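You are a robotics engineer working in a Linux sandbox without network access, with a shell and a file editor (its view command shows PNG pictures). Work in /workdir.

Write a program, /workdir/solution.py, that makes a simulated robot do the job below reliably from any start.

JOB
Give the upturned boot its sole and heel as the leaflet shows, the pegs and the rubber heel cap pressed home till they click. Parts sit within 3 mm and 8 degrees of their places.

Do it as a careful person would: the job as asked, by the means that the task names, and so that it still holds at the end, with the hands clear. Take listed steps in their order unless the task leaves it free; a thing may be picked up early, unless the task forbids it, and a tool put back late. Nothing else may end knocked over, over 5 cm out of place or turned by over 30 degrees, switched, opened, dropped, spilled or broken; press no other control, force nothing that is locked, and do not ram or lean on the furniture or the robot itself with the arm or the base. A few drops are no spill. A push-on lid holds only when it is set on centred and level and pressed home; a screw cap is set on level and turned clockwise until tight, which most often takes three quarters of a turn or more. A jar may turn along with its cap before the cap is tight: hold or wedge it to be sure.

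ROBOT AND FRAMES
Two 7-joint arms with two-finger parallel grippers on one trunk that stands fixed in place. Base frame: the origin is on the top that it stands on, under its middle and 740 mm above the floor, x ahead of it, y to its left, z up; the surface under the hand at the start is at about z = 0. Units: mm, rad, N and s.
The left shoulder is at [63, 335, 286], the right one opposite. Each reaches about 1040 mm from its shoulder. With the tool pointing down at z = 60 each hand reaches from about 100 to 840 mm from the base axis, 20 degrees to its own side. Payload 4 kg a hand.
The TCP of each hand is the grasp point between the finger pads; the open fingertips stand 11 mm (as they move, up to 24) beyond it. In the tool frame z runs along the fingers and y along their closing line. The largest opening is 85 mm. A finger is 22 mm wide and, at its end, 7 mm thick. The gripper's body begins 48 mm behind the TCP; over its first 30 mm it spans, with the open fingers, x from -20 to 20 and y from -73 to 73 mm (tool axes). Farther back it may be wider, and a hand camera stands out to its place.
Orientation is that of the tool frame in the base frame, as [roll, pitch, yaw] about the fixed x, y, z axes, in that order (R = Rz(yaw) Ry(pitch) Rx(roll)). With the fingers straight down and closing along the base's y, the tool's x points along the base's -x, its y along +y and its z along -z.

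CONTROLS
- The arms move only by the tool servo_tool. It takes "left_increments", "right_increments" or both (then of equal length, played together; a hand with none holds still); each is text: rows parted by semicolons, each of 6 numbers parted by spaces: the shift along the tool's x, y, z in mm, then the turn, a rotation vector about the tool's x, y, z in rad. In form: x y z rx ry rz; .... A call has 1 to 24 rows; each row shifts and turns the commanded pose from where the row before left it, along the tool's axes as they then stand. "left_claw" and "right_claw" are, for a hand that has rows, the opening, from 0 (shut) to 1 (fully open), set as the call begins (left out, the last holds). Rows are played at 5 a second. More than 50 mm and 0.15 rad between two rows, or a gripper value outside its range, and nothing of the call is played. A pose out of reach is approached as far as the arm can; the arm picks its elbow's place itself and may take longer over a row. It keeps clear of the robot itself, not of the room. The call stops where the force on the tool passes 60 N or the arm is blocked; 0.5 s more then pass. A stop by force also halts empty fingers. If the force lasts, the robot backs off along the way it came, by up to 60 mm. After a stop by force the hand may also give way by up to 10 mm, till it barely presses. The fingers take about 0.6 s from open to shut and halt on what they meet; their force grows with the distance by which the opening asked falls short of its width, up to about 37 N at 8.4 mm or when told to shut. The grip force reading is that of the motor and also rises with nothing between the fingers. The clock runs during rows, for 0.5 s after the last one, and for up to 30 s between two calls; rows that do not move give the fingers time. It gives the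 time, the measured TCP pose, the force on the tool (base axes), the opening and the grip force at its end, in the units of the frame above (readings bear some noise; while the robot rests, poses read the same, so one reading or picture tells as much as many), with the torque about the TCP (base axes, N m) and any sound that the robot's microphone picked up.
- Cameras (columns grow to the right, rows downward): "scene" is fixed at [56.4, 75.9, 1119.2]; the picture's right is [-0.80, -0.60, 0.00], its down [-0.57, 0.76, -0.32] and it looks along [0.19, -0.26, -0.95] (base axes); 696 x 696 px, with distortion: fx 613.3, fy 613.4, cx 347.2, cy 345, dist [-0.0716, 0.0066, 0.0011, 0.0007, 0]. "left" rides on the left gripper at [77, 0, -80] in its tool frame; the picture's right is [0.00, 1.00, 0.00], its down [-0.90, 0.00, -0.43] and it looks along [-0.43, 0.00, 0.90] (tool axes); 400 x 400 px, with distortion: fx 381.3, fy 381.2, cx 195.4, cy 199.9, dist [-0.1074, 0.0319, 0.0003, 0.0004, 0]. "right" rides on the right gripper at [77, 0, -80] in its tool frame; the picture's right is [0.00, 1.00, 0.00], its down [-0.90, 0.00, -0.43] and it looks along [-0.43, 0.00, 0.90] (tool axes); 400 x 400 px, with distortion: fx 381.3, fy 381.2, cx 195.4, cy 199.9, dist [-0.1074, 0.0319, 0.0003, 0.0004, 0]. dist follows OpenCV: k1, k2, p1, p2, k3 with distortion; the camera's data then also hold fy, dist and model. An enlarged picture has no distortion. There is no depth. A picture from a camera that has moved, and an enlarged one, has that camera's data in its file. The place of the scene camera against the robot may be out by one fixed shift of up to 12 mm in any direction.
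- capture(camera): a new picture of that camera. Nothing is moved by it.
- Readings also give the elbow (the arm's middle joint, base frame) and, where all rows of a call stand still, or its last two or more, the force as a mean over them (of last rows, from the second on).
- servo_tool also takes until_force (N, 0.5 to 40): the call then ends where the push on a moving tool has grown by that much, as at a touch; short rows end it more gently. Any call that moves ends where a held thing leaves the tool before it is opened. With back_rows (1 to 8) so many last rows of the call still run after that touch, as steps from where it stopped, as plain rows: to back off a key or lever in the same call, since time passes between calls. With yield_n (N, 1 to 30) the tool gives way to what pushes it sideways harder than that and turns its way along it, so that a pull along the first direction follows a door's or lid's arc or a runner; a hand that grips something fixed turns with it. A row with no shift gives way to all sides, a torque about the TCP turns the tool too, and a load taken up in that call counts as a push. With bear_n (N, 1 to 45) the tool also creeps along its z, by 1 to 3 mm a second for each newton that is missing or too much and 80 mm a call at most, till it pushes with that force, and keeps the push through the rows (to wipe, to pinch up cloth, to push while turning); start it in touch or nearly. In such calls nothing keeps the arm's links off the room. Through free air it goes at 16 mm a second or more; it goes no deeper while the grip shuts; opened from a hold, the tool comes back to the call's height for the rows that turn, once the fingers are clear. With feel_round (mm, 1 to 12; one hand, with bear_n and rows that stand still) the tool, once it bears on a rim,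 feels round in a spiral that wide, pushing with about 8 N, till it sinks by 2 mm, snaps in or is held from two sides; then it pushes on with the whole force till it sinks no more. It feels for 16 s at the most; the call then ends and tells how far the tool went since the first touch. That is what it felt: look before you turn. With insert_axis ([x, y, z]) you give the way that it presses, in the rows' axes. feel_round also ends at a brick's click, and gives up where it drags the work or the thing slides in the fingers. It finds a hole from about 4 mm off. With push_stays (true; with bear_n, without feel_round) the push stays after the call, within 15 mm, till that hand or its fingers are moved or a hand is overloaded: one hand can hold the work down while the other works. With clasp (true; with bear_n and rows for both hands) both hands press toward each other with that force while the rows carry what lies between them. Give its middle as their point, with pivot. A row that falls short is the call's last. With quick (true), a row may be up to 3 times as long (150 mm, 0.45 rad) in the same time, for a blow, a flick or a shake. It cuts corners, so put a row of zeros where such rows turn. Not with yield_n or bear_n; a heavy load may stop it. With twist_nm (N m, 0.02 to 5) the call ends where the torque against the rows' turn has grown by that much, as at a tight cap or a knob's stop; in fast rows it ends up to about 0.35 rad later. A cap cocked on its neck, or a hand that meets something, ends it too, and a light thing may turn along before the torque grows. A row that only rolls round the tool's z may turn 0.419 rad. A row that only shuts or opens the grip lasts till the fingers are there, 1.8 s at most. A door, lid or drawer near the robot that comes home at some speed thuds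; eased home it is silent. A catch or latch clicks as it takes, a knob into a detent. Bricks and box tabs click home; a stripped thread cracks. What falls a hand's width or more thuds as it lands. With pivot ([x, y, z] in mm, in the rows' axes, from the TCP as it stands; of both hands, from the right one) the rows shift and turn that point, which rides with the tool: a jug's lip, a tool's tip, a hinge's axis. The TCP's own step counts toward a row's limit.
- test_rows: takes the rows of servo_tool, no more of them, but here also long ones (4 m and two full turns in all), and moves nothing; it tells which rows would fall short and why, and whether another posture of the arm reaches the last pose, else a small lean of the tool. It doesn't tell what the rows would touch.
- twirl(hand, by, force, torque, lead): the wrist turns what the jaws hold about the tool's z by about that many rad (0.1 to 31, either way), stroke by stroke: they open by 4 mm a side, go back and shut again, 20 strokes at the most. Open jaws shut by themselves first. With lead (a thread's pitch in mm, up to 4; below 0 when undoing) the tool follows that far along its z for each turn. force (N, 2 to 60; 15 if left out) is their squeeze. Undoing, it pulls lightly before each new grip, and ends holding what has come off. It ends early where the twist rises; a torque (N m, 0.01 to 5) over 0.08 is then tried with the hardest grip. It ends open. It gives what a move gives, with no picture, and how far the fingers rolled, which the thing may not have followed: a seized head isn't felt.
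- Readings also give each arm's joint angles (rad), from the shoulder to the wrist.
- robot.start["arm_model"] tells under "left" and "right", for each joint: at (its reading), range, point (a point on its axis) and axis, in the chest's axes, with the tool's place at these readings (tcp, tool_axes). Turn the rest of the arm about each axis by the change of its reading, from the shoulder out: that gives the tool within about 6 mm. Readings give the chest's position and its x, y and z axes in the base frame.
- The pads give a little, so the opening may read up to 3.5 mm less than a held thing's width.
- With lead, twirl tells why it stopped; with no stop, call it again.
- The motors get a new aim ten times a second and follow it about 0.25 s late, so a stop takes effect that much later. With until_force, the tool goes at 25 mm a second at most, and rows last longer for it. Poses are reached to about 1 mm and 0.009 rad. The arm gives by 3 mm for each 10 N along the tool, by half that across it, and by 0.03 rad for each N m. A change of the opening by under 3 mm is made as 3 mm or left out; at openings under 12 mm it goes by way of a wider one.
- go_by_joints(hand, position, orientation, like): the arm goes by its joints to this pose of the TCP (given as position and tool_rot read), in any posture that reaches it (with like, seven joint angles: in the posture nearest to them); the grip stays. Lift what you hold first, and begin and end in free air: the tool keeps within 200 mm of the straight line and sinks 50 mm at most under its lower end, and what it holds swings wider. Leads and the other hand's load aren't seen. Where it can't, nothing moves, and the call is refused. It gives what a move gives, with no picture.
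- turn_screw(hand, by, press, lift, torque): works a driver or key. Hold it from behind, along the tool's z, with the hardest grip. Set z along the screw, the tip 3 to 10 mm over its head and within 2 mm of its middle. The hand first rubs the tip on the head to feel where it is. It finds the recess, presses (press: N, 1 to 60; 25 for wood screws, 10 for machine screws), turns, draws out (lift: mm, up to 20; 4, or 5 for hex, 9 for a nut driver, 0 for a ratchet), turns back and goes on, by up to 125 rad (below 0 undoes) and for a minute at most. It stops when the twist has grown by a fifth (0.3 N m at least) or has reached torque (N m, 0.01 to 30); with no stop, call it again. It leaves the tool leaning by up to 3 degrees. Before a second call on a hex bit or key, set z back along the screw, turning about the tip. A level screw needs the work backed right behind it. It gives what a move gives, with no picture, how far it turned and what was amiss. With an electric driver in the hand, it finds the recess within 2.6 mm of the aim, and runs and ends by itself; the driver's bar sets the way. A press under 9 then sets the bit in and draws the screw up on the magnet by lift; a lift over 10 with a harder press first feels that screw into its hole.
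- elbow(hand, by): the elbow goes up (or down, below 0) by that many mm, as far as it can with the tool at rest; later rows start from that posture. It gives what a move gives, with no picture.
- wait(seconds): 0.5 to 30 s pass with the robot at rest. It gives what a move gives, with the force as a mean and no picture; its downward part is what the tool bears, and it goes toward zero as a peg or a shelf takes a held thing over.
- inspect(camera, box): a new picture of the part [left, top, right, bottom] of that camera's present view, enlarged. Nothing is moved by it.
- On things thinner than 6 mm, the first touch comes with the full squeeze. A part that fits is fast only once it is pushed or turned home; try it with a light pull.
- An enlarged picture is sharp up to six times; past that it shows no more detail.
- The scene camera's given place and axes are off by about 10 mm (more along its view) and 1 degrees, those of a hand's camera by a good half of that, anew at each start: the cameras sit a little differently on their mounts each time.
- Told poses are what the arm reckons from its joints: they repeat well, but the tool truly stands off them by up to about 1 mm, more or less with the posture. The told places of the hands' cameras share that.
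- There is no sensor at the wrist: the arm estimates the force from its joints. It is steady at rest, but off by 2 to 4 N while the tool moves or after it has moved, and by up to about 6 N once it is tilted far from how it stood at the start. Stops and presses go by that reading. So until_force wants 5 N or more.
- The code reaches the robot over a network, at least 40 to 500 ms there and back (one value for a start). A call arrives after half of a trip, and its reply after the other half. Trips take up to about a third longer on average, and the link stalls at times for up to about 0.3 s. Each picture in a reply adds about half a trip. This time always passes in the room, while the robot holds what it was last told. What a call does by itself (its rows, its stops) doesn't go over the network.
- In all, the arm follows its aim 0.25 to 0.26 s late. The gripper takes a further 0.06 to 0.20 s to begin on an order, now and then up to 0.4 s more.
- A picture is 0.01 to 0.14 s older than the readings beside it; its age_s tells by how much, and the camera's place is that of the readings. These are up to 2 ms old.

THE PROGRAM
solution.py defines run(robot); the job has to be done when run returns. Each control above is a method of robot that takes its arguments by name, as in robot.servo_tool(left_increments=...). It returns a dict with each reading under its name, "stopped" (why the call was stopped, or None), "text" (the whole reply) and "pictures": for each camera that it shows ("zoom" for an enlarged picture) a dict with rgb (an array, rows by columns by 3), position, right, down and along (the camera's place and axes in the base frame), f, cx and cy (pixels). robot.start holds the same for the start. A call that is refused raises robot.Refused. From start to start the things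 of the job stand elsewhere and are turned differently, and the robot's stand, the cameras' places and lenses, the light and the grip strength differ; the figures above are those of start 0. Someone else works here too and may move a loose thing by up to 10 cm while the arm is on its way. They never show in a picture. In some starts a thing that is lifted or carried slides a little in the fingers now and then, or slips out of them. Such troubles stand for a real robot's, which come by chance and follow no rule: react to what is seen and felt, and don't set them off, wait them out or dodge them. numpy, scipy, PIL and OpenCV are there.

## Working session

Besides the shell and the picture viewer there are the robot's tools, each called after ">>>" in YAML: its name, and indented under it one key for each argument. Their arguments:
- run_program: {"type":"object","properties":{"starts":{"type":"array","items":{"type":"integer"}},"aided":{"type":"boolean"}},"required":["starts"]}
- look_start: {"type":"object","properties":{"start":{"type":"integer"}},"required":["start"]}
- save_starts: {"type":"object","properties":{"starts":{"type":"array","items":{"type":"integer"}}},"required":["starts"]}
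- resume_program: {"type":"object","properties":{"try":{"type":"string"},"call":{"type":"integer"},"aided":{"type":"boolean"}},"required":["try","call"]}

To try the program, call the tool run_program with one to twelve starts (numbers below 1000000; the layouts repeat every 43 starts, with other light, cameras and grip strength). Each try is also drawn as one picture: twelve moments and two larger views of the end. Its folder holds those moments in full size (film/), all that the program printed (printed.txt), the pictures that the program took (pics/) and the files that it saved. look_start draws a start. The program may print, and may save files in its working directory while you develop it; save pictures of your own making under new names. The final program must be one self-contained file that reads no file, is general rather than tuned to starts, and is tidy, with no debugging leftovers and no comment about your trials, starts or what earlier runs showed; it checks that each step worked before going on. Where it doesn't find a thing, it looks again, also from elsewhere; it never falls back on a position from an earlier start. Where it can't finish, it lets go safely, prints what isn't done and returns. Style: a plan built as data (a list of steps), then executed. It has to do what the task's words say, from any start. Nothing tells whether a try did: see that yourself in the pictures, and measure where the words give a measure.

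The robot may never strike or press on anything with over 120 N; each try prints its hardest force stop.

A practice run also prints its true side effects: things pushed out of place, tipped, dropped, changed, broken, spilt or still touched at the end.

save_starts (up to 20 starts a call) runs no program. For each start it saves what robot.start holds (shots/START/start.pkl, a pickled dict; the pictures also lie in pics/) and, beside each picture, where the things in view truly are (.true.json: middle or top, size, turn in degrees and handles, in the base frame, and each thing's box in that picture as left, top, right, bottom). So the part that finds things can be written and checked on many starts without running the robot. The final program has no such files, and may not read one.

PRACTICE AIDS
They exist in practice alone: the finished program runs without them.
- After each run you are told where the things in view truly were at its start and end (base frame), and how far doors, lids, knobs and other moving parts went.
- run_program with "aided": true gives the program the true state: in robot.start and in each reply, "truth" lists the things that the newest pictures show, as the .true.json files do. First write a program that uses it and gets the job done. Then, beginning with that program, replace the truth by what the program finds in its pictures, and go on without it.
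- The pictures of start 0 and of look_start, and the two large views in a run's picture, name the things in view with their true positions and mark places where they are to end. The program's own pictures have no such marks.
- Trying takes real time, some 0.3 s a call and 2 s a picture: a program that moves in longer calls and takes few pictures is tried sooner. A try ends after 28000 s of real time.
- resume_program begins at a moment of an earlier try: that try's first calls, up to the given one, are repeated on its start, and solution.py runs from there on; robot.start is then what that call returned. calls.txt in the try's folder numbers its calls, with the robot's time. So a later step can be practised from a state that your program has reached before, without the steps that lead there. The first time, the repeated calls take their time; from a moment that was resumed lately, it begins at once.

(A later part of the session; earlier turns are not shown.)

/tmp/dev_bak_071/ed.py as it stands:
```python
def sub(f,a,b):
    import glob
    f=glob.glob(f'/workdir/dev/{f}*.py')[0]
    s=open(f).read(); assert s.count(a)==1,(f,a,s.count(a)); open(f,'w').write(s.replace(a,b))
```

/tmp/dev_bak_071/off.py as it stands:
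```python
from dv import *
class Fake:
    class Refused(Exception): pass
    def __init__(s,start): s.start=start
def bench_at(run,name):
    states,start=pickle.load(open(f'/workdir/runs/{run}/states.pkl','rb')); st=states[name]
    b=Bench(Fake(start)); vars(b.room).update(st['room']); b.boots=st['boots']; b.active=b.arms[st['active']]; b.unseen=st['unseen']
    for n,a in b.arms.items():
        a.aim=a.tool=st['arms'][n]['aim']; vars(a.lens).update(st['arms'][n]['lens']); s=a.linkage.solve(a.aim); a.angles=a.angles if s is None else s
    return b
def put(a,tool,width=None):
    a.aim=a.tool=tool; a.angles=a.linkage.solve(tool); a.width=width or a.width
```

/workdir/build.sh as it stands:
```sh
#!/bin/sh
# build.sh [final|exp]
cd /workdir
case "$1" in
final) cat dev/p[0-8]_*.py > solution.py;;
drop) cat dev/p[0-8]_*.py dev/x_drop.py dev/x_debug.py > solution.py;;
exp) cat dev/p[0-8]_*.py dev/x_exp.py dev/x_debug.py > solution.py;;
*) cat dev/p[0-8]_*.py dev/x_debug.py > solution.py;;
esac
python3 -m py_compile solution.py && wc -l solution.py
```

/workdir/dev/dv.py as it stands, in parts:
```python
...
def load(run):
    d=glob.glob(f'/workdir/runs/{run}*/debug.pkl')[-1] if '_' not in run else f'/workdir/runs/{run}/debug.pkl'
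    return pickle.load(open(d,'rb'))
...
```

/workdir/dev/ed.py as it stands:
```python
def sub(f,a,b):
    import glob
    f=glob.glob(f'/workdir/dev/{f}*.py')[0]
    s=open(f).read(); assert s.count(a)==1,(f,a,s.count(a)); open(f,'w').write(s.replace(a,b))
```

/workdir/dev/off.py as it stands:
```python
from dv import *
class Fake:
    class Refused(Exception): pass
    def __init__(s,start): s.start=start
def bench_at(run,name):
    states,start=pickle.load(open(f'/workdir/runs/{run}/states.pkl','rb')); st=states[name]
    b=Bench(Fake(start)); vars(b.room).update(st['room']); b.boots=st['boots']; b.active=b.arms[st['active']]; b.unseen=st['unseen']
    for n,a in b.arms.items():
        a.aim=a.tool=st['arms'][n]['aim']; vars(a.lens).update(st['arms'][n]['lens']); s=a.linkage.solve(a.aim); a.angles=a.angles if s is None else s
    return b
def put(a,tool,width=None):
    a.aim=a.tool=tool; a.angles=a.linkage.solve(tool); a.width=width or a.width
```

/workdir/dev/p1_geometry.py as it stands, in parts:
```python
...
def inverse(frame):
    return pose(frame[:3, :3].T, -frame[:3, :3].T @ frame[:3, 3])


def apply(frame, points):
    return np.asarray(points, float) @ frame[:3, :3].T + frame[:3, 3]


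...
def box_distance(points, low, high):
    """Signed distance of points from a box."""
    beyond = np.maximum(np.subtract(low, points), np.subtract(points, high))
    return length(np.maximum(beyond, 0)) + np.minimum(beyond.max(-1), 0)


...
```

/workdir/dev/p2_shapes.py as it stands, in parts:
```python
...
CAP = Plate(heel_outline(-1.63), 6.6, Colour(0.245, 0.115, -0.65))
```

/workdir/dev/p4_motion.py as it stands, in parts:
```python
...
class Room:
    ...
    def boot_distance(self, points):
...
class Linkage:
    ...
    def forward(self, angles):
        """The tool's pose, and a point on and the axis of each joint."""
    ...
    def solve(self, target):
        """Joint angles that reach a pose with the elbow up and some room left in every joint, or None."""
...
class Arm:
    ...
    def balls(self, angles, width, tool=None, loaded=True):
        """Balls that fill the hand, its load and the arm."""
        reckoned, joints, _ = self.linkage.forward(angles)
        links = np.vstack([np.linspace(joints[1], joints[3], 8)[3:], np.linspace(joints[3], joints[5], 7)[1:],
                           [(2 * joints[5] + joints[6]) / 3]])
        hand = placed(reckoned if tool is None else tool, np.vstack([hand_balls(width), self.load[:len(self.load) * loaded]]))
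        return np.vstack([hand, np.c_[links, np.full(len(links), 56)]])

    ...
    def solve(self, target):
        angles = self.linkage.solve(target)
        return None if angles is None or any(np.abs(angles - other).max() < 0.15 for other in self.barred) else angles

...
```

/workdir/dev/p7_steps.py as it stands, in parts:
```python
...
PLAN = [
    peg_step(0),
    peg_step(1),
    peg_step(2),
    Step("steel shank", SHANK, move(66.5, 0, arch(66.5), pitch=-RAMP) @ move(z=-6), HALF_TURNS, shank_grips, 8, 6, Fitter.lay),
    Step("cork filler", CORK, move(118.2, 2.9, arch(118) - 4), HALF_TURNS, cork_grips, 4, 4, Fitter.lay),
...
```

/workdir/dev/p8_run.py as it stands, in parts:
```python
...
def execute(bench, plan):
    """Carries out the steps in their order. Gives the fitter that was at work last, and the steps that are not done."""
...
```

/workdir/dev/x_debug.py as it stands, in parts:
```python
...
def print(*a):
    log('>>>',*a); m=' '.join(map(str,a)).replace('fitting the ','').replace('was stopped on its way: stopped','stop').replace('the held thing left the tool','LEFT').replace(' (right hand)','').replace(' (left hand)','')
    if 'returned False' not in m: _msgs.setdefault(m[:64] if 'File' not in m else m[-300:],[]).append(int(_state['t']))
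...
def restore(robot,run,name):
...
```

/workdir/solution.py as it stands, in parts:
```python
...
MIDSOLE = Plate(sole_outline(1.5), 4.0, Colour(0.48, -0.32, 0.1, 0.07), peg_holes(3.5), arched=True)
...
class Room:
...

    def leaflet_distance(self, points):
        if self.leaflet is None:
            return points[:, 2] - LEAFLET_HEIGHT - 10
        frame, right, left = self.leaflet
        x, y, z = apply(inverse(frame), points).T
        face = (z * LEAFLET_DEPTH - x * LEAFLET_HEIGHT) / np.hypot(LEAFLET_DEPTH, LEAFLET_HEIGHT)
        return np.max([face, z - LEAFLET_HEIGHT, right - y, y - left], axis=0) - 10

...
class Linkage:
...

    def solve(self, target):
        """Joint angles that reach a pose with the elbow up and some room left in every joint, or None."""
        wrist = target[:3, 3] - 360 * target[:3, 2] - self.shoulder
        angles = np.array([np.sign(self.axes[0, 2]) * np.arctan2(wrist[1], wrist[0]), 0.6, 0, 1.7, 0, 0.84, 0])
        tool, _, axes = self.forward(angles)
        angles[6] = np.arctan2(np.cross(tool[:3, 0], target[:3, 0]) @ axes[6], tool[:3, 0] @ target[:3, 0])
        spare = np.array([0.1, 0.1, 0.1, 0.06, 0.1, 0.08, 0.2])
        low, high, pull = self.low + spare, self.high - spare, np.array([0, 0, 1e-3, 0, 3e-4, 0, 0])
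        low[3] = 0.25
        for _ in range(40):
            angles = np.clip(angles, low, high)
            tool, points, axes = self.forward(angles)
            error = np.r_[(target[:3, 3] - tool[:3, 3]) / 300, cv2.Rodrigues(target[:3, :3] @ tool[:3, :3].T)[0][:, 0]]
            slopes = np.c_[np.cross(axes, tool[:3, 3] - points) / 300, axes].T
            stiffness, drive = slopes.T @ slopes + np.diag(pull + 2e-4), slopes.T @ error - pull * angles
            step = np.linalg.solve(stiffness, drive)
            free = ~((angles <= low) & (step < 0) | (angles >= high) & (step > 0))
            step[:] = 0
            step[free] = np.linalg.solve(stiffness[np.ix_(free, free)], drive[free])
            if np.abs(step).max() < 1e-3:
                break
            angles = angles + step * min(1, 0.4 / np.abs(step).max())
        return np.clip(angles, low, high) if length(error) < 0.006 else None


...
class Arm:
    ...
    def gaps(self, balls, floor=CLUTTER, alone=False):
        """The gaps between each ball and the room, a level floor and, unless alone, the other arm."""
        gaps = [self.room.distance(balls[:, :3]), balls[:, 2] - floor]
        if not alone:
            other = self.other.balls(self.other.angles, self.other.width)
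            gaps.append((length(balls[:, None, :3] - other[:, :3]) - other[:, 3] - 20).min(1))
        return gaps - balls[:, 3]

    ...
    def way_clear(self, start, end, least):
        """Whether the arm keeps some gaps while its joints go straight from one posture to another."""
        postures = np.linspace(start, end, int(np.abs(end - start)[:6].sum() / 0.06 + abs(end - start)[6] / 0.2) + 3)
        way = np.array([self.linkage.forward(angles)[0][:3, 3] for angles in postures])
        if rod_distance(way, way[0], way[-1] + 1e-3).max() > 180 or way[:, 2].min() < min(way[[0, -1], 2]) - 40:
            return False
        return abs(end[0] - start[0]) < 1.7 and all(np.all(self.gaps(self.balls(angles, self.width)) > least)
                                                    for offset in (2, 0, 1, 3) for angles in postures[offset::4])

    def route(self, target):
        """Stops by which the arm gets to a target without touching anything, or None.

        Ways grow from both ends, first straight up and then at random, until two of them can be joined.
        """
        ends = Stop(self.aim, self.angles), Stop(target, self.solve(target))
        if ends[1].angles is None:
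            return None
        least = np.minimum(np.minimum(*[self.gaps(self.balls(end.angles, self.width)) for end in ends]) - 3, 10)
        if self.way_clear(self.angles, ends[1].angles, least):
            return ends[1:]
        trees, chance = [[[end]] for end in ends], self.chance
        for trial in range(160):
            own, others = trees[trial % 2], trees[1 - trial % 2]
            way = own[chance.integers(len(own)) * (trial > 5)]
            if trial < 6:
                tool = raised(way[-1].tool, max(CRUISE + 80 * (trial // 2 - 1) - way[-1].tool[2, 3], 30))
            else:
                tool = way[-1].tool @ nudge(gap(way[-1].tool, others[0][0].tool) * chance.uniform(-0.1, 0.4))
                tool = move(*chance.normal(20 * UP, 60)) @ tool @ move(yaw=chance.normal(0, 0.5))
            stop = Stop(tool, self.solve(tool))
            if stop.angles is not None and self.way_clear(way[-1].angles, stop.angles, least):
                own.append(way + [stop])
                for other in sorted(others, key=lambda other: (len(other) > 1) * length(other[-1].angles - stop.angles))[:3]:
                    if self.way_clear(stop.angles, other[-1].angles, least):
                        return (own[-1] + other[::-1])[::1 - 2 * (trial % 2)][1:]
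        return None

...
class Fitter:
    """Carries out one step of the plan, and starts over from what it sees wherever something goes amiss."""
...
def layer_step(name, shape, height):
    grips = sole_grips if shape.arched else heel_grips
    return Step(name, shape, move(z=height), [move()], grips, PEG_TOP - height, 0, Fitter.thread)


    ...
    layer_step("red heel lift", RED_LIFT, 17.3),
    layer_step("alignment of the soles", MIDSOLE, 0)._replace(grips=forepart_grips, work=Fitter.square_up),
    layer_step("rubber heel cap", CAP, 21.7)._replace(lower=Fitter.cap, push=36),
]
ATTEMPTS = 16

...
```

```bash
cd /workdir; sed -n 296,391p runs/108_start291/log.txt | grep -v "opening': 85" | sed -E 's/head pan.*\]//' | cut -c1-190; ls runs/108_start291 runs/108_start291/film
```

```text
   fit57 None p[70] (-190.84 125.00 15.19 | 1.92 -7.40 49.57) sup 0.62 moved [-1.37 -0.7   1.96  2.02 -7.37  1.69]
   fit58 None p[70] (-77.47 238.12 8.84 | -30.72 -8.65 -134.21) sup 0.47 moved [ -0.76   5.82  -1.93 -30.83  -7.85  -4.47]
   fit59 None p[70] (-190.69 125.09 15.75 | 1.28 -8.27 49.83) sup 0.60 moved [-0.17 -0.41  3.96  1.68  8.94  1.69]
   fit60 None p[70] (-84.32 242.19 1.51 | -21.81 -7.89 -130.75) sup 0.42 moved [ -2.06   3.06 -10.43 -21.49   8.96   2.98]
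   fit61 None p[70] (-191.82 123.56 9.11 | 3.17 -0.22 49.58) sup 0.58 moved [  1.55  -0.85 -14.25   2.91 -17.36   2.05]
   fit62 None p[70] (-86.93 245.71 38.64 | -18.38 14.36 -128.50) sup 0.34 moved [ -1.02   1.83  -4.6  -19.33  -3.35   2.89]
   fit63 OUTSOLE p[71] (-191.86 123.39 8.84 | 1.48 2.44 49.52) sup 0.91 moved [ 0.28  0.19  0.3  -1.54  0.49 -0.15]
  grip left (105.08 0.67 26.42 | 180.00 10.45 180.00) pitch -10 cost 4.0 side 1 cpu 0.4
  l line t676 #277 [-118.6  182.9  217.3] err [-0.34  0.28  0.6   0.12 -0.   -0.09] w74.3/0 F[-1. -0. -2.] {'opening': 73.7}  
  l reach t680 #278 [-126.2  198.6   75.3] err [-0.07  0.38  0.14 -0.31  0.1   0.06] w74.3/0 F[-2. -0.  1.]   
   fit64 OUTSOLE p[71, 72] (-191.87 123.12 6.88 | 0.03 1.43 49.60) sup 0.89 moved [-0.35  0.22 -0.59 -1.46 -1.01  0.09]
  l line t682 #280 [-126.3  201.2   54.4] err [ 0.1  -0.04  0.26  0.08  0.02  0.17] w74.3/0 F[1. 0. 0.] {'until_force': 15.0}  
  l line t684 #281 [-123.9  204.    30.7] err [-0.72  0.51 -0.12  0.08  0.02  0.17] w74.3/0 F[ 1. -0. -0.] {'until_force': 8.0}  
  l line t686 #282 [-123.9  204.    30.7] err [-0.51  0.46 -1.07  0.08  0.02  0.17] w40.3/9 F[ 1. -0.  2.] {'opening': 37.7}  
  l line t687 #283 [-123.9  204.    75.7] err [-0.55  0.45 -0.45  0.08  0.14  0.17] w40.0/8 F[ 2.  1. -1.]   
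   fit65 None p[73] (-193.05 123.84 52.39 | -0.04 2.17 49.20) sup 1.00 moved [ 0.29  1.02  0.14 -0.09  0.65 -0.41]
   route left 5 cpu 0.5
  l reach t705 #289 [138.8  26.3 217. ] err [ 0.04 -0.11  0.26 -0.02 -0.07  0.28] w40.0/9 F[-0.  1. -1.]   
   fit66 None p[74] (64.44 99.85 188.50 | -0.14 -0.20 -45.19) sup 0.97 moved [ 0.14 -0.02 -0.16 -0.14 -0.16 -0.  ]
  l line t706 #291 [138.4  27.  201. ] err [ 0.32  0.44  0.03  0.19 -0.2   0.21] w40.0/8 F[-2. -0. -2.] {'until_force': 8.0}  
  l line t707 #292 [138.4  27.  197.8] err [ 0.29  0.22  0.24  0.19 -0.2   0.21] w40.0/9 F[-1. -0. -2.] {'until_force': 8.0}  
  l line t713 #294 [138.4  27.  176.4] err [0.55 0.51 0.11 0.02 0.15 0.21] w85.1/0 F[ 1. -0.  0.] {'until_force': 8.0}  
  l line t715 #295 [138.4  27.  176.4] err [ 0.71  0.51  0.18 -0.1   0.2   0.21] w64.4/5 F[ 1. -0.  0.] {'opening': 62.7}  
  l line t716 #296 [138.4  27.  176.4] err [ 0.71  0.51  0.18 -0.1   0.2   0.21] w74.0/0 F[ 1. -0.  0.] {'opening': 73.7}  
  l line t717 #297 [138.4  27.  221.4] err [ 1.01  0.65 -0.49 -0.04  0.09  0.21] w74.0/0 F[-0.  0.  0.]   
   fit67 OUTSOLE p[75] (63.98 100.94 144.97 | -0.00 -0.37 -45.18) sup 0.95 moved [-0.33  0.15 -1.16 -0.   -0.37 -0.24]
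STEP brown heel lift call 298
  r reach t722 #299 [ 466.1 -131.8  125.2] err [ 0.09  0.18  0.18  0.04 -0.18 -0.02] w85.1/0 F[0. 1. 0.]   
   fit68 BROWN_LIFT p[76] (486.06 -109.43 16.12 | -0.10 0.01 -51.05) sup 1.00 moved [ 0.41  0.26 -0.88 -0.1   0.01 -3.05]
   fit69 BROWN_LIFT p[77] (485.92 -109.55 16.32 | -1.11 0.22 -51.06) sup 0.99 moved [ 0.02 -0.11  0.16 -1.01  0.21 -0.  ]
  grip right (11.61 -0.63 23.71 | 180.00 10.00 90.00) pitch -10 cost 0.0 side 1 cpu 0.1
  l reach t731 #302 [240.1 329.9 310. ] err [ 0.57  0.3  -0.28  0.21 -0.08  0.  ] w74.0/0 F[ 0. -1. -2.]   
  r line t732 #303 [ 466.1 -131.8  125.2] err [ 0.13  0.1   0.19  0.04 -0.06 -0.02] w58.3/0 F[0. 1. 0.] {'opening': 58.0}  
  r reach t736 #304 [ 500.  -113.4   84.1] err [ 0.23  0.25  0.11 -0.05 -0.06 -0.15] w58.3/0 F[ 0. -2. -0.]   
   fit70 BROWN_LIFT p[77, 78] (486.02 -109.74 16.62 | -0.32 -0.01 -50.99) sup 0.99 moved [ 0.2  -0.1   0.35  0.79 -0.23  0.07]
  r line t737 #306 [ 496.3 -116.4   64. ] err [-0.03  0.28  0.87 -0.09 -0.34 -0.01] w58.3/0 F[-0.  0.  0.] {'until_force': 15.0}  
  r line t740 #307 [ 492.9 -119.1   40.3] err [-0.2   0.3  -0.23 -0.31  0.01 -0.01] w58.3/0 F[1. 0. 2.] {'until_force': 8.0}  
  r line t741 #308 [ 492.9 -119.1   40.3] err [-0.17  0.08 -0.33 -0.2   0.01 -0.01] w49.1/39 F[ 1. -0.  2.] {'opening': 29.0}  
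  r line t743 #309 [ 492.9 -119.1   85.3] err [ 0.17  0.11 -0.5  -0.3   0.12  0.05] w49.1/38 F[ 0. -1. -1.]   
   fit71 BROWN_LIFT p[79] (486.67 -109.51 61.84 | -0.08 -0.00 -50.96) sup 1.00 moved [ 0.05 -0.43 -0.21  0.09  0.    0.03]
  r reach t748 #312 [ 72.   91.8 213.2] err [-0.06 -0.16 -0.17  0.06  0.15 -0.32] w49.1/39 F[ 2. -2.  1.]   
   fit72 BROWN_LIFT p[80] (63.85 100.59 189.44 | 0.14 0.12 -44.90) sup 0.98 moved [ 0.01  0.01 -0.03  0.04  0.04 -0.1 ]
  r line t750 #314 [ 72.6  92.  196.2] err [-0.35 -0.04  0.42  0.12  0.03 -0.04] w49.1/39 F[-0. -1.  1.] {'until_force': 10.0}  
  r line t752 #315 [ 72.6  92.  186.2] err [ 0.42 -0.11  0.28  0.12  0.03 -0.04] w49.1/39 F[ 1. -2.  2.] {'until_force': 8.0}  
  depth 7.3
  r line t754 #316 [ 72.6  92.  175.5] err [ 0.1  -0.03 -0.27  0.12  0.03 -0.04] w49.1/39 F[ 2. -2.  2.] {'until_force': 8.0}  
  r line t755 #317 [ 72.6  92.  175.5] err [ 0.12 -0.04 -0.18  0.12  0.03 -0.04] w58.0/0 F[ 2. -2.  2.] {'opening': 58.1}  
  r line t757 #318 [ 72.6  92.  220.5] err [ 0.24  0.25 -0.3   0.12  0.14 -0.04] w58.0/0 F[ 0. -2.  0.]   
   fit73 BROWN_LIFT p[81] (65.12 100.94 151.83 | -0.14 -0.15 -44.77) sup 0.91 moved [ 0.13  0.69  0.59 -0.14 -0.15  0.28]
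STEP cream heel lift call 319
  r reach t764 #320 [370.6  -5.7 125. ] err [ 0.06 -0.01 -0.39 -0.01  0.11 -0.04] w58.0/0 F[-0.  0.  1.]   
   fit74 CREAM_LIFT p[82] (379.03 22.62 16.31 | -0.12 0.04 -51.08) sup 1.00 moved [-0.22 -0.35 -0.7  -0.12  0.04  2.92]
   fit75 CREAM_LIFT p[83] (379.04 22.75 16.86 | -0.76 0.50 -51.12) sup 1.00 moved [-0.06  0.12  0.45 -0.64  0.46 -0.04]
  grip right (12.03 -0.60 23.85 | 180.00 10.00 90.00) pitch -10 cost 0.0 side 1 cpu 0.1
  r line t768 #324 [370.6  -5.7 125. ] err [-0.04 -0.08 -0.32 -0.01  0.11 -0.04] w58.0/0 F[-0.  0.  1.] {'opening': 57.2}  
  r reach t771 #325 [393.3  18.   84.8] err [ 0.25  0.14 -0.34 -0.04  0.27 -0.1 ] w58.0/0 F[-0. -1. -1.]   
   fit76 CREAM_LIFT p[83, 84] (379.47 22.36 16.38 | -0.36 -0.01 -51.05) sup 1.00 moved [ 0.54  0.08 -0.36  0.4  -0.51  0.06]
  r line t773 #327 [390.   15.4  63.9] err [-0.55  0.21  0.35 -0.09 -0.01 -0.02] w58.0/0 F[-2. -1.  2.] {'until_force': 15.0}  
  r line t775 #328 [386.7  12.7  40.2] err [ 0.25  0.66  0.61 -0.09 -0.01 -0.02] w58.0/0 F[ 1. -0.  0.] {'until_force': 8.0}  
  r line t777 #329 [386.7  12.7  40.2] err [-0.56 -0.05  0.15 -0.09 -0.01 -0.02] w48.4/39 F[ 1. -1.  0.] {'opening': 28.2}  
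  r line t779 #330 [386.7  12.7  85.2] err [ 0.36 -0.23 -0.63 -0.09  0.11 -0.02] w48.4/39 F[ 0. -1. -1.]   
   fit77 CREAM_LIFT p[85] (379.53 22.59 62.24 | -0.32 -0.00 -50.89) sup 1.00 moved [ 0.08 -1.06  0.38  0.01  0.1   0.13]
  r reach t783 #333 [ 72.8  91.9 212.8] err [-0.02  0.17 -0.07 -0.    0.03  0.01] w48.4/39 F[ 1. -0.  0.]   
   fit78 CREAM_LIFT p[86] (64.69 100.70 189.83 | 0.13 0.10 -45.14) sup 1.00 moved [-0.    0.09  0.12  0.04  0.06 -0.03]
  r line t785 #335 [ 72.8  91.8 195.4] err [-0.27 -0.1   0.51  0.11  0.02  0.08] w48.4/39 F[ 0. -0.  1.] {'until_force': 10.0}  
  r line t787 #336 [ 72.8  91.8 185.4] err [-0.34  0.18  0.11  0.11  0.02  0.08] w48.4/39 F[-1. -1. -0.] {'until_force': 8.0}  
  depth 7.0
  r line t788 #337 [ 72.8  91.8 179.4] err [-0.28 -0.17  0.05  0.11  0.02  0.08] w48.4/39 F[-0. -1.  1.] {'until_force': 8.0}  
  r line t790 #338 [ 72.8  91.8 179.4] err [-0.21 -0.24  0.04  0.11  0.02  0.08] w58.0/0 F[-0. -1.  0.] {'opening': 57.4}  
  r line t791 #339 [ 72.8  91.8 224.4] err [-0.21 -0.03 -0.37  0.11  0.13  0.08] w58.0/0 F[-1. -2. -1.]   
   fit79 CREAM_LIFT p[87] (64.78 101.02 156.16 | -0.26 -0.00 -45.07) sup 0.92 moved [-0.16  0.45  0.5  -0.26 -0.   -0.03]
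STEP red heel lift call 340
  r reach t795 #341 [424.5 -71.9 124.2] err [-0.04  0.53 -0.23  0.06 -0.12  0.07] w58.0/0 F[-1. -1. -1.]   
   fit80 RED_LIFT p[88] (432.49 -43.35 16.47 | -0.18 0.02 -51.09) sup 1.00 moved [ 0.11  0.11 -0.54 -0.18  0.02  2.91]
   fit81 RED_LIFT p[89] (432.46 -43.30 16.93 | -1.10 0.43 -51.07) sup 0.99 moved [-0.03  0.08  0.38 -0.93  0.4   0.02]
  grip right (12.42 -0.58 23.98 | 180.00 10.00 90.00) pitch -10 cost 0.0 side 1 cpu 0.2
  r line t800 #345 [424.5 -71.9 124.2] err [ 0.06  0.38 -0.09  0.06 -0.12  0.07] w57.2/0 F[-1. -1. -1.] {'opening': 56.4}  
  r reach t803 #346 [447.2 -48.   85. ] err [-0.5  -0.25 -0.02  0.04 -0.01 -0.06] w57.2/0 F[ 0. -1. -0.]   
   fit82 RED_LIFT p[89, 90] (432.80 -43.58 16.62 | -0.33 0.07 -51.06) sup 0.99 moved [ 0.41  0.04 -0.23  0.77 -0.36  0.01]
  r line t805 #348 [443.6 -50.9  64.2] err [ 0.   -0.08  0.    0.01  0.19 -0.06] w57.2/0 F[-0. -1.  2.] {'until_force': 15.0}  
  r line t807 #349 [440.3 -53.5  40.6] err [-0.36 -0.04  0.56  0.01  0.13 -0.06] w57.2/0 F[0. 0. 2.] {'until_force': 8.0}  
  r line t809 #350 [440.3 -53.5  40.6] err [-0.06 -0.01  0.2   0.01  0.13 -0.06] w47.5/39 F[0. 0. 2.] {'opening': 27.4}  
  r line t810 #351 [440.3 -53.5  85.6] err [ 0.24  0.09 -0.56  0.01  0.13 -0.06] w47.5/39 F[-1. -1.  1.]   
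   fit83 RED_LIFT p[91] (432.54 -43.64 62.11 | -0.31 0.10 -51.07) sup 0.99 moved [ 0.16 -0.22 -0.13  0.06  0.01  0.  ]
  r reach t815 #354 [ 73.5  91.7 213.3] err [ 0.01 -0.23 -0.43  0.11 -0.14  0.06] w47.5/39 F[ 1. -1.  0.]   
   fit84 RED_LIFT p[92] (64.67 100.87 189.60 | -0.12 0.15 -45.14) sup 0.99 moved [ 0.03  0.   -0.   -0.01  0.03 -0.07]
  r line t817 #356 [ 73.2  91.7 196.4] err [ 0.15  0.5   0.07  0.1  -0.12  0.07] w47.5/39 F[ 1. -1.  0.] {'until_force': 10.0}  
  r line t819 #357 [ 73.2  91.7 186.4] err [-0.37  0.36 -0.45  0.1  -0.12  0.07] w47.5/39 F[ 2. -1.  1.] {'until_force': 8.0}  
  depth 6.5
  r line t820 #358 [ 73.2  91.7 184.5] err [-0.63  0.29  0.11  0.1  -0.12  0.07] w47.5/40 F[ 1. -1.  2.] {'until_force': 8.0}  
  r line t821 #359 [ 73.2  91.7 184.5] err [-0.63  0.29  0.11  0.1  -0.12  0.07] w56.3/0 F[ 1. -1.  2.] {'opening': 56.5}  
  r line t822 #360 [ 73.2  91.7 229.5] err [-0.09 -0.07  0.32  0.17 -0.12  0.07] w56.3/0 F[-0. -0. -1.]   
   fit85 RED_LIFT p[93] (64.61 100.31 160.55 | -0.37 0.12 -45.10) sup 0.94 moved [ 0.23 -0.17  0.46 -0.37  0.12 -0.05]
runs/108_start291:
calls.txt
debug.pkl
film
film.png
log.txt
noroute0.pkl
noroute1.pkl
noroute2.pkl
noroute3.pkl
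pics
printed.txt
solution.py
states.pkl

runs/108_start291/film:
00_0s.png
01_34s.png
02_71s.png
03_130s.png
04_161s.png
05_203s.png
06_253s.png
07_318s.png
08_415s.png
09_589s.png
10_731s.png
11_873s.png
```

```bash
cd /workdir; cat > dev/x_exp.py <<'EOF'


def experiment(robot):
    robot.wait(seconds=0.5)
EOF
./build.sh exp
```

```text
2116 solution.py
```

>>> resume_program:
  try: "108_start291"
  call: 366

```text
start 291: the program ran to its end; ended at 835 s after 1 calls; force stops 0; side effects: none; picture: runs/109_start291/film.png
truly, at the start (base frame, mm): leather midsole middle [195.0, 142.0, 9.0], turned -131.0 degrees; rubber outsole middle [-137.0, 183.0, 18.0], turned 46.0 degrees; brown heel lift middle [494.0, -118.0, 19.0], turned -51.0 degrees; cream heel lift middle [387.0, 14.0, 19.0], turned -51.0 degrees; red heel lift middle [441.0, -53.0, 19.0], turned -51.0 degrees; steel shank middle [310.0, -50.0, 19.0], turned -51.0 degrees; cork filler middle [364.0, -116.0, 19.0], turned -51.0 degrees; beech peg middle [197.0, -155.0, 21.0], turned -44.0 degrees; rubber heel cap middle [416.0, -182.0, 21.0], turned -51.0 degrees; heel board middle [399.0, -87.0, 9.0], turned -51.0 degrees; leaflet middle [263.0, 358.0, 133.0], turned -44.0 degrees; peg block middle [168.0, -127.0, 8.0], turned -44.0 degrees
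truly, at the end (base frame, mm): leather midsole middle [121.0, 45.0, 150.0], turned -45.0 degrees; rubber outsole middle [120.0, 45.0, 154.0], turned -45.0 degrees; brown heel lift middle [72.0, 92.0, 154.0], turned -45.0 degrees; cream heel lift middle [72.0, 92.0, 159.0], turned -45.0 degrees; red heel lift middle [73.0, 91.0, 163.0], turned -45.0 degrees; steel shank middle [112.0, 54.0, 145.0], turned -45.0 degrees; cork filler middle [150.0, 20.0, 150.0], turned -45.0 degrees; beech peg middle [72.0, 77.0, 152.0], turned -45.0 degrees; beech peg middle [89.0, 94.0, 152.0], turned 13.0 degrees; beech peg middle [64.0, 101.0, 152.0], turned -30.0 degrees; rubber heel cap middle [416.0, -182.0, 21.0], turned -51.0 degrees; leaflet middle [263.0, 358.0, 133.0], turned -44.0 degrees; peg block middle [167.0, -127.0, 8.0], turned -44.0 degrees; heel board middle [399.0, -87.0, 9.0], turned -51.0 degrees; sole board middle [-123.0, 192.0, 14.0], turned -28.0 degrees
```

>>> resume_program:
  try: "108_start291"
  call: 381

```text
start 291: the program ran to its end; ended at 860 s after 1 calls; force stops 0; side effects: heel cap is still touched; picture: runs/110_start291/film.png
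truly, at the start (base frame, mm): leather midsole middle [195.0, 142.0, 9.0], turned -131.0 degrees; rubber outsole middle [-137.0, 183.0, 18.0], turned 46.0 degrees; brown heel lift middle [494.0, -118.0, 19.0], turned -51.0 degrees; cream heel lift middle [387.0, 14.0, 19.0], turned -51.0 degrees; red heel lift middle [441.0, -53.0, 19.0], turned -51.0 degrees; steel shank middle [310.0, -50.0, 19.0], turned -51.0 degrees; cork filler middle [364.0, -116.0, 19.0], turned -51.0 degrees; beech peg middle [197.0, -155.0, 21.0], turned -44.0 degrees; rubber heel cap middle [416.0, -182.0, 21.0], turned -51.0 degrees; heel board middle [399.0, -87.0, 9.0], turned -51.0 degrees; leaflet middle [263.0, 358.0, 133.0], turned -44.0 degrees; peg block middle [168.0, -127.0, 8.0], turned -44.0 degrees
truly, at the end (base frame, mm): leather midsole middle [120.0, 44.0, 150.0], turned -46.0 degrees; rubber outsole middle [119.0, 44.0, 154.0], turned -47.0 degrees; brown heel lift middle [71.0, 93.0, 154.0], turned -46.0 degrees; cream heel lift middle [72.0, 92.0, 159.0], turned -46.0 degrees; red heel lift middle [72.0, 92.0, 163.0], turned -47.0 degrees; rubber heel cap middle [73.0, 92.0, 178.0], turned -46.0 degrees; leaflet middle [263.0, 358.0, 133.0], turned -44.0 degrees; sole board middle [-123.0, 192.0, 14.0], turned -28.0 degrees; peg block middle [167.0, -127.0, 8.0], turned -44.0 degrees; heel board middle [399.0, -87.0, 9.0], turned -51.0 degrees
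```

>>> resume_program:
  try: "108_start291"
  call: 385

```text
start 291: the program ran to its end; ended at 866 s after 1 calls; force stops 0; side effects: heel cap is still touched; picture: runs/111_start291/film.png
truly, at the start (base frame, mm): leather midsole middle [195.0, 142.0, 9.0], turned -131.0 degrees; rubber outsole middle [-137.0, 183.0, 18.0], turned 46.0 degrees; brown heel lift middle [494.0, -118.0, 19.0], turned -51.0 degrees; cream heel lift middle [387.0, 14.0, 19.0], turned -51.0 degrees; red heel lift middle [441.0, -53.0, 19.0], turned -51.0 degrees; steel shank middle [310.0, -50.0, 19.0], turned -51.0 degrees; cork filler middle [364.0, -116.0, 19.0], turned -51.0 degrees; beech peg middle [197.0, -155.0, 21.0], turned -44.0 degrees; rubber heel cap middle [416.0, -182.0, 21.0], turned -51.0 degrees; heel board middle [399.0, -87.0, 9.0], turned -51.0 degrees; leaflet middle [263.0, 358.0, 133.0], turned -44.0 degrees; peg block middle [168.0, -127.0, 8.0], turned -44.0 degrees
truly, at the end (base frame, mm): leather midsole middle [120.0, 44.0, 150.0], turned -46.0 degrees; rubber outsole middle [119.0, 44.0, 154.0], turned -47.0 degrees; brown heel lift middle [71.0, 93.0, 154.0], turned -46.0 degrees; cream heel lift middle [72.0, 92.0, 159.0], turned -46.0 degrees; red heel lift middle [72.0, 92.0, 163.0], turned -47.0 degrees; rubber heel cap middle [73.0, 92.0, 170.0], turned -45.0 degrees; leaflet middle [263.0, 358.0, 133.0], turned -44.0 degrees; sole board middle [-123.0, 192.0, 14.0], turned -28.0 degrees; peg block middle [167.0, -127.0, 8.0], turned -44.0 degrees; heel board middle [399.0, -87.0, 9.0], turned -51.0 degrees
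```

```bash
cd /workdir; cat > dev/x_exp.py <<'EOF'


def experiment(robot):
    robot.wait(seconds=30)
    robot.wait(seconds=10)
EOF
./build.sh exp
```

```text
2117 solution.py
```

>>> resume_program:
  try: "108_start291"
  call: 366

```text
start 291: the program ran to its end; ended at 875 s after 2 calls; force stops 0; side effects: none; picture: runs/112_start291/film.png
truly, at the start (base frame, mm): leather midsole middle [195.0, 142.0, 9.0], turned -131.0 degrees; rubber outsole middle [-137.0, 183.0, 18.0], turned 46.0 degrees; brown heel lift middle [494.0, -118.0, 19.0], turned -51.0 degrees; cream heel lift middle [387.0, 14.0, 19.0], turned -51.0 degrees; red heel lift middle [441.0, -53.0, 19.0], turned -51.0 degrees; steel shank middle [310.0, -50.0, 19.0], turned -51.0 degrees; cork filler middle [364.0, -116.0, 19.0], turned -51.0 degrees; beech peg middle [197.0, -155.0, 21.0], turned -44.0 degrees; rubber heel cap middle [416.0, -182.0, 21.0], turned -51.0 degrees; heel board middle [399.0, -87.0, 9.0], turned -51.0 degrees; leaflet middle [263.0, 358.0, 133.0], turned -44.0 degrees; peg block middle [168.0, -127.0, 8.0], turned -44.0 degrees
truly, at the end (base frame, mm): leather midsole middle [121.0, 45.0, 150.0], turned -45.0 degrees; rubber outsole middle [120.0, 45.0, 154.0], turned -45.0 degrees; brown heel lift middle [72.0, 92.0, 154.0], turned -45.0 degrees; cream heel lift middle [72.0, 92.0, 159.0], turned -45.0 degrees; red heel lift middle [73.0, 91.0, 163.0], turned -45.0 degrees; beech peg middle [72.0, 77.0, 152.0], turned -45.0 degrees; beech peg middle [89.0, 94.0, 152.0], turned 13.0 degrees; beech peg middle [64.0, 101.0, 152.0], turned -30.0 degrees; rubber heel cap middle [416.0, -182.0, 21.0], turned -51.0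 degrees; leaflet middle [263.0, 358.0, 133.0], turned -44.0 degrees; peg block middle [167.0, -127.0, 8.0], turned -44.0 degrees; heel board middle [399.0, -87.0, 9.0], turned -51.0 degrees; sole board middle [-123.0, 192.0, 14.0], turned -28.0 degrees
```

```bash
cd /workdir; ./build.sh; cd dev; cat > /tmp/t1.py <<'EOF'
from off import *
b=bench_at('108_start291','rubber heel cap')
b.room.shoulders=np.array(b.room.shoulders)
P,F=load('108_start291')
a=b.right
t0=P[97]['tool']; t1=P[98]['tool']
a0=a.linkage.solve(t0); a1=a.linkage.solve(t1)
held=inverse(t1)@F[90][4][0]
a.load=np.c_[apply(held, CAP.inner[::4]), np.full(len(CAP.inner[::4]), 4)]
for s in np.linspace(0,1,21):
    q=a0+(a1-a0)*s
    bl=a.balls(q,45); loc=apply(inverse(b.room.boot),bl[:,:3])
    d=np.minimum(box_distance(loc,(-14,-32,-20),(173,33,18)),box_distance(loc,(-14,-26,0),(37,26,26)))-bl[:,3]
    print(round(s,2),apply(inverse(b.room.boot),a.linkage.forward(q)[0][:3,3]).round(0),d.min().round(1),d.argmin(),(b.room.boot_distance(bl[:,:3])-bl[:,3]).min().round(1))
EOF
PYTHONPATH=.:$PYTHONPATH python3 /tmp/t1.py
```

```text
2112 solution.py
0.0 [449.  49. -57.] 215.7 17 214.4
0.05 [429.  59. -51.] 197.6 17 196.3
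0.1 [409.  68. -45.] 179.4 17 178.3
0.15 [388.  76. -39.] 161.2 17 160.4
0.2 [366.  83. -34.] 143.2 17 142.9
0.25 [344.  88. -28.] 125.8 17 126.1
0.3 [322.  92. -21.] 109.2 17 110.4
0.35 [299.  95. -15.] 94.2 17 93.7
0.4 [275.  96.  -9.] 78.9 16 76.8
0.45 [252.  96.  -3.] 63.9 16 62.4
0.5 [229.  94.   4.] 52.4 16 52.2
0.55 [205.  91.  10.] 43.9 31 41.7
0.6 [182.  87.  17.] 32.1 33 29.9
0.65 [159.  81.  23.] 22.2 35 20.0
0.7 [136.  73.  30.] 13.9 36 13.4
0.75 [114.  64.  37.] 5.1 36 11.7
0.8 [92. 54. 43.] 2.8 35 16.7
0.85 [71. 42. 50.] 8.8 1 23.6
0.9 [51. 29. 57.] 8.6 30 11.1
0.95 [31. 15. 64.] 15.3 5 16.6
1.0 [12. -0. 71.] 22.4 5 22.4
```

>>> resume_program:
  try: "108_start291"
  call: 379

```text
start 291: the program ran to its end; ended at 858 s after 0 calls; force stops 0; side effects: heel cap is still touched; picture: runs/113_start291/film.png
truly, at the start (base frame, mm): leather midsole middle [195.0, 142.0, 9.0], turned -131.0 degrees; rubber outsole middle [-137.0, 183.0, 18.0], turned 46.0 degrees; brown heel lift middle [494.0, -118.0, 19.0], turned -51.0 degrees; cream heel lift middle [387.0, 14.0, 19.0], turned -51.0 degrees; red heel lift middle [441.0, -53.0, 19.0], turned -51.0 degrees; steel shank middle [310.0, -50.0, 19.0], turned -51.0 degrees; cork filler middle [364.0, -116.0, 19.0], turned -51.0 degrees; beech peg middle [197.0, -155.0, 21.0], turned -44.0 degrees; rubber heel cap middle [416.0, -182.0, 21.0], turned -51.0 degrees; heel board middle [399.0, -87.0, 9.0], turned -51.0 degrees; leaflet middle [263.0, 358.0, 133.0], turned -44.0 degrees; peg block middle [168.0, -127.0, 8.0], turned -44.0 degrees
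truly, at the end (base frame, mm): leather midsole middle [120.0, 44.0, 150.0], turned -46.0 degrees; rubber outsole middle [119.0, 44.0, 154.0], turned -47.0 degrees; brown heel lift middle [71.0, 93.0, 154.0], turned -46.0 degrees; cream heel lift middle [72.0, 92.0, 159.0], turned -46.0 degrees; red heel lift middle [72.0, 92.0, 163.0], turned -47.0 degrees; beech peg middle [88.0, 94.0, 152.0], turned 13.0 degrees; beech peg middle [64.0, 101.0, 152.0], turned -31.0 degrees; rubber heel cap middle [73.0, 92.0, 194.0], turned -45.0 degrees; leaflet middle [263.0, 358.0, 133.0], turned -44.0 degrees; sole board middle [-123.0, 192.0, 14.0], turned -28.0 degrees; peg block middle [167.0, -127.0, 8.0], turned -44.0 degrees; heel board middle [399.0, -87.0, 9.0], turned -51.0 degrees
(robot, "left"), Arm(robot, "right")
                            ~~~^^^^^^^^^^^^^^^
  File "solution.py", line 734, in __init__
    self.first_view = Picture(robot.start["pictures"][name], self.lens, self.tool, self.width)
                              ~~~~~~~~~~~~~~~~~~~~~~~^^^^^^
KeyError: 'left'
 @0
```

```bash
cd /workdir; for r in runs/10[378]_start*; do awk -v r=$r '/^STEP/{ if(last ~ /fit[0-9]+ (MIDSOLE|OUTSOLE)/) {sub(/.*fit[0-9]+ /,"",last); sub(/p\[.*moved/,"",last); printf "%s  ", last}} /fit/{last=$0} END{print r}' $r/log.txt; done | sed -E 's/ +/ /g' | cut -c1-150
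cat > dev/x_exp.py <<'EOF'


def experiment(robot):
    b,plan=restore(robot,'108_start291','rubber heel cap')
    for a in b.arms.values(): a.aim=a.tool
    execute(b,[PLAN[-2]])
EOF
./build.sh exp
```

```text
MIDSOLE [-0.14 0.35 0.22 0.28 -0.19 0.3 ] OUTSOLE [-0.71 0.88 -1.15 0.23 -0.37 0.4 ] runs/103_start187
MIDSOLE [ 0.22 0.03 -0.25 0.11 0.27 -0.42] OUTSOLE [ 0.7 -0.2 -0.62 0.2 -0.17 -0.43] runs/103_start188
MIDSOLE [-0.27 0.11 0.03 -0.16 0.47 -0.1 ] OUTSOLE [-0.55 -0.16 -1.45 -0.5 -0.41 0.06] runs/103_start189
MIDSOLE [ 0.77 -0.22 0.13 0.08 -0.1 0.23] OUTSOLE [ 0.1 -0.33 -1.46 -0.09 -0.39 -0.78] runs/103_start190
MIDSOLE [ 0.68 0.66 -0.15 0.4 0.33 0.06] OUTSOLE [ 0.04 1.05 -0.5 -0.35 -0.29 0.45] runs/103_start191
runs/103_start192
MIDSOLE [ 0.47 0.46 -0.21 -0.09 -0.14 -0.13] OUTSOLE [-0.33 -0.6 -0.85 0.12 -0.15 0.08] runs/103_start193
runs/103_start194
MIDSOLE [ 0.23 -0.22 -0.09 0.18 0.09 -0.04] OUTSOLE [ 0.07 -0.09 -0.47 -0. -0.08 0.17] runs/103_start195
MIDSOLE [-0.17 -0.14 -0.13 0.04 0.08 -0.13] OUTSOLE [-0.17 0. -0.77 -0.68 -0.28 -0.46] runs/103_start196
MIDSOLE [-0.3 0.25 -0.18 0.09 -0.01 0.27] OUTSOLE [-0.06 -0.15 -0.27 -0.26 -0.01 -0.38] runs/103_start222
runs/103_start248
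MIDSOLE [ 0.01 0.48 -0.09 -0.21 -0.11 0.38] OUTSOLE [ 0.03 -0.08 -0.83 0.15 -0.02 0.36] runs/107_start192
MIDSOLE [ 0.33 -0.38 0.07 -0.04 -0.22 0.11] OUTSOLE [ 0.95 -1.25 -1.25 -0.1 0.25 -0.59] runs/107_start197
MIDSOLE [-0.13 0.42 0.61 -0.17 -0.01 0.01] OUTSOLE [ 0.72 0.3 -1.07 -0.51 -0.16 -0.09] runs/107_start198
MIDSOLE [ 0.47 0.08 0.07 0.05 -0.22 0.09] OUTSOLE [-0.06 -0.21 -0.56 -0.19 -0.25 0.27] runs/107_start199
MIDSOLE [ 0.22 -0.66 0.02 0.08 -0.1 -0.47] OUTSOLE [ 0.32 -0.16 -0.37 0.84 -0.35 0.58] runs/107_start200
MIDSOLE [-0.56 -0.38 -0.03 -0.31 0.1 0.06] OUTSOLE [ 0.31 0.16 -0.66 0.34 0.08 -0.25] runs/107_start201
MIDSOLE [ 0.39 -0.62 0.21 0.32 0.08 -0.35] OUTSOLE [-0.65 0.29 -1.56 -1.3 -0.15 -0.22] runs/107_start202
MIDSOLE [ 0.05 -0.82 0. -0.12 -0.12 0.05] OUTSOLE [-0.22 0.62 -0.8 -0.15 -0.11 0.3 ] runs/107_start203
MIDSOLE [-0.04 0.17 0.29 0.04 0.01 0.67] OUTSOLE [ 1.17 1.65 -0.75 0.23 0.43 1.6 ] runs/107_start204
MIDSOLE [ 0.24 0.45 -0.31 -0.45 -0.16 -0.09] OUTSOLE [ 0.35 0.77 -0.82 -0.42 -0.13 0.81] runs/107_start206
MIDSOLE [-0.07 0.53 -0.25 0.47 0.07 -0.03] OUTSOLE [ 0.07 0.24 -0.88 -0.26 -0.11 -0.17] runs/107_start207
MIDSOLE [ 0.42 -0.41 0.39 -0.08 -0.45 -0.11] OUTSOLE [ 0.15 -0.03 -1. 0.09 -0.32 -0.21] runs/107_start248
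MIDSOLE [ 0.14 0.65 -0.04 -0.1 -0.17 0.26] OUTSOLE [-0.03 0.54 -1.12 0.03 0.14 -0.03] runs/108_start208
MIDSOLE [ 0.13 -0.73 0.29 0.13 -0.03 -0.17] OUTSOLE [ 0.56 -0.36 -0.65 -0.11 0.05 -0.18] runs/108_start209
MIDSOLE [ 0.41 0.52 0.02 0.02 -0.14 0.2 ] OUTSOLE [-0.07 1.29 -0.87 -0.69 -0.16 1.02] runs/108_start210
MIDSOLE [ 0.46 -0.15 0.14 -0.2 -0.08 -0.06] OUTSOLE [-0.26 0.76 -0.77 -0.24 0.04 -0.14] runs/108_start211
MIDSOLE [ 0.67 0.23 0.11 0.4 0.25 -0.04] OUTSOLE [ 0.24 0.16 -0.71 -0.97 -0.07 -0.11] runs/108_start212
MIDSOLE [ 0.04 -0.78 0.17 0.03 -0.24 0.01] OUTSOLE [-0.05 0.47 -0.84 -0.79 -0.41 -0.22] runs/108_start213
MIDSOLE [ 0.03 0.18 0.01 -0.38 0.11 -0.08] OUTSOLE [-0.14 0.02 -1.08 -0.1 -0.21 -0.39] runs/108_start214
MIDSOLE [-0.09 -0.37 -0.23 0.26 0.19 0.16] OUTSOLE [-0.38 0.97 -1.29 0.05 -0.26 1.17] runs/108_start215
MIDSOLE [ 0.09 0.62 -0.05 -0.38 0.26 0.12] OUTSOLE [ 0.14 0.71 -0.94 0.12 -0.51 -0.01] runs/108_start216
MIDSOLE [-0.26 -1.59 -0.55 0.07 0.04 -0.81] OUTSOLE [ 0.05 0.9 -0.75 0.06 -0.01 0.22] runs/108_start217
MIDSOLE [ 0.49 1.22 0.29 0.01 0.54 -0. ] OUTSOLE [ 0.13 0.42 -0.51 -0.96 0.03 -0.33] runs/108_start265
MIDSOLE [ 0.57 -0.05 0.44 0.22 0.47 -0.05] OUTSOLE [-0.33 0.15 -1.16 -0. -0.37 -0.24] runs/108_start291
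2118 solution.py
```

>>> resume_program:
  try: "108_start291"
  call: 389

```text
start 291: the program ran to its end; ended at 886 s after 7 calls; force stops 0; side effects: none; picture: runs/114_start291/film.png
truly, at the start (base frame, mm): leather midsole middle [195.0, 142.0, 9.0], turned -131.0 degrees; rubber outsole middle [-137.0, 183.0, 18.0], turned 46.0 degrees; brown heel lift middle [494.0, -118.0, 19.0], turned -51.0 degrees; cream heel lift middle [387.0, 14.0, 19.0], turned -51.0 degrees; red heel lift middle [441.0, -53.0, 19.0], turned -51.0 degrees; steel shank middle [310.0, -50.0, 19.0], turned -51.0 degrees; cork filler middle [364.0, -116.0, 19.0], turned -51.0 degrees; beech peg middle [197.0, -155.0, 21.0], turned -44.0 degrees; rubber heel cap middle [416.0, -182.0, 21.0], turned -51.0 degrees; heel board middle [399.0, -87.0, 9.0], turned -51.0 degrees; leaflet middle [263.0, 358.0, 133.0], turned -44.0 degrees; peg block middle [168.0, -127.0, 8.0], turned -44.0 degrees
truly, at the end (base frame, mm): leather midsole middle [120.0, 46.0, 150.0], turned -45.0 degrees; rubber outsole middle [120.0, 46.0, 154.0], turned -45.0 degrees; brown heel lift middle [72.0, 93.0, 154.0], turned -44.0 degrees; cream heel lift middle [72.0, 93.0, 159.0], turned -44.0 degrees; red heel lift middle [73.0, 93.0, 163.0], turned -46.0 degrees; rubber heel cap middle [73.0, 92.0, 170.0], turned -45.0 degrees; leaflet middle [263.0, 358.0, 133.0], turned -44.0 degrees; peg block middle [167.0, -127.0, 8.0], turned -44.0 degrees; heel board middle [399.0, -87.0, 9.0], turned -51.0 degrees; sole board middle [-123.0, 192.0, 14.0], turned -28.0 degrees
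```

```bash
cd /workdir/dev; cat > /tmp/e1.py <<'EOF'
from ed import *
sub('p4','''    def leaflet_distance(self, points):''','''    def stack_distance(self, points):
        """How far points are from the room that a travelling arm leaves for the parts on the boot."""
        if self.boot is None:
            return self.boot_distance(points)
        return box_distance(apply(inverse(self.boot), points), (-24, -42, -10), (183, 43, 30))

    def leaflet_distance(self, points):''')
sub('p4','''    def solve(self, target):
        angles = self.linkage.solve(target)''','''    def travel_gaps(self, angles):
        balls = self.balls(angles, self.width)
        return np.vstack([self.gaps(balls), self.room.stack_distance(balls[:, :3]) - balls[:, 3]])

    def solve(self, target):
        angles = self.linkage.solve(target)''')
sub('p4','''        return abs(end[0] - start[0]) < 1.7 and all(np.all(self.gaps(self.balls(angles, self.width)) > least)
''','''        return abs(end[0] - start[0]) < 1.7 and all(np.all(self.travel_gaps(angles) > least)
''')
sub('p4','''np.minimum(*[self.gaps(self.balls(end.angles, self.width)) for end in ends])''','''np.minimum(*[self.travel_gaps(end.angles) for end in ends])''')
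sub('p7','''    layer_step("alignment of the soles", MIDSOLE, 0)._replace(grips=forepart_grips, work=Fitter.square_up),
    layer_step("rubber heel cap", CAP, 21.7)._replace(lower=Fitter.cap, push=36),
''','''    layer_step("rubber heel cap", CAP, 21.7)._replace(lower=Fitter.cap, push=36),
    layer_step("alignment of the soles", MIDSOLE, 0)._replace(grips=forepart_grips, work=Fitter.square_up),
''')
EOF
PYTHONPATH=.:$PYTHONPATH python3 /tmp/e1.py; cd ..; ./build.sh final; python3 -m pyflakes solution.py; python3 -m pycodestyle --max-line-length=120 solution.py | head -5; awk 'length>120' solution.py | wc -l;  awk 'length>125' solution.py | wc -l; ./build.sh
```

```text
1997 solution.py
34
10
2122 solution.py
python3.13: No module named pyflakes
python3.13: No module named pycodestyle
```

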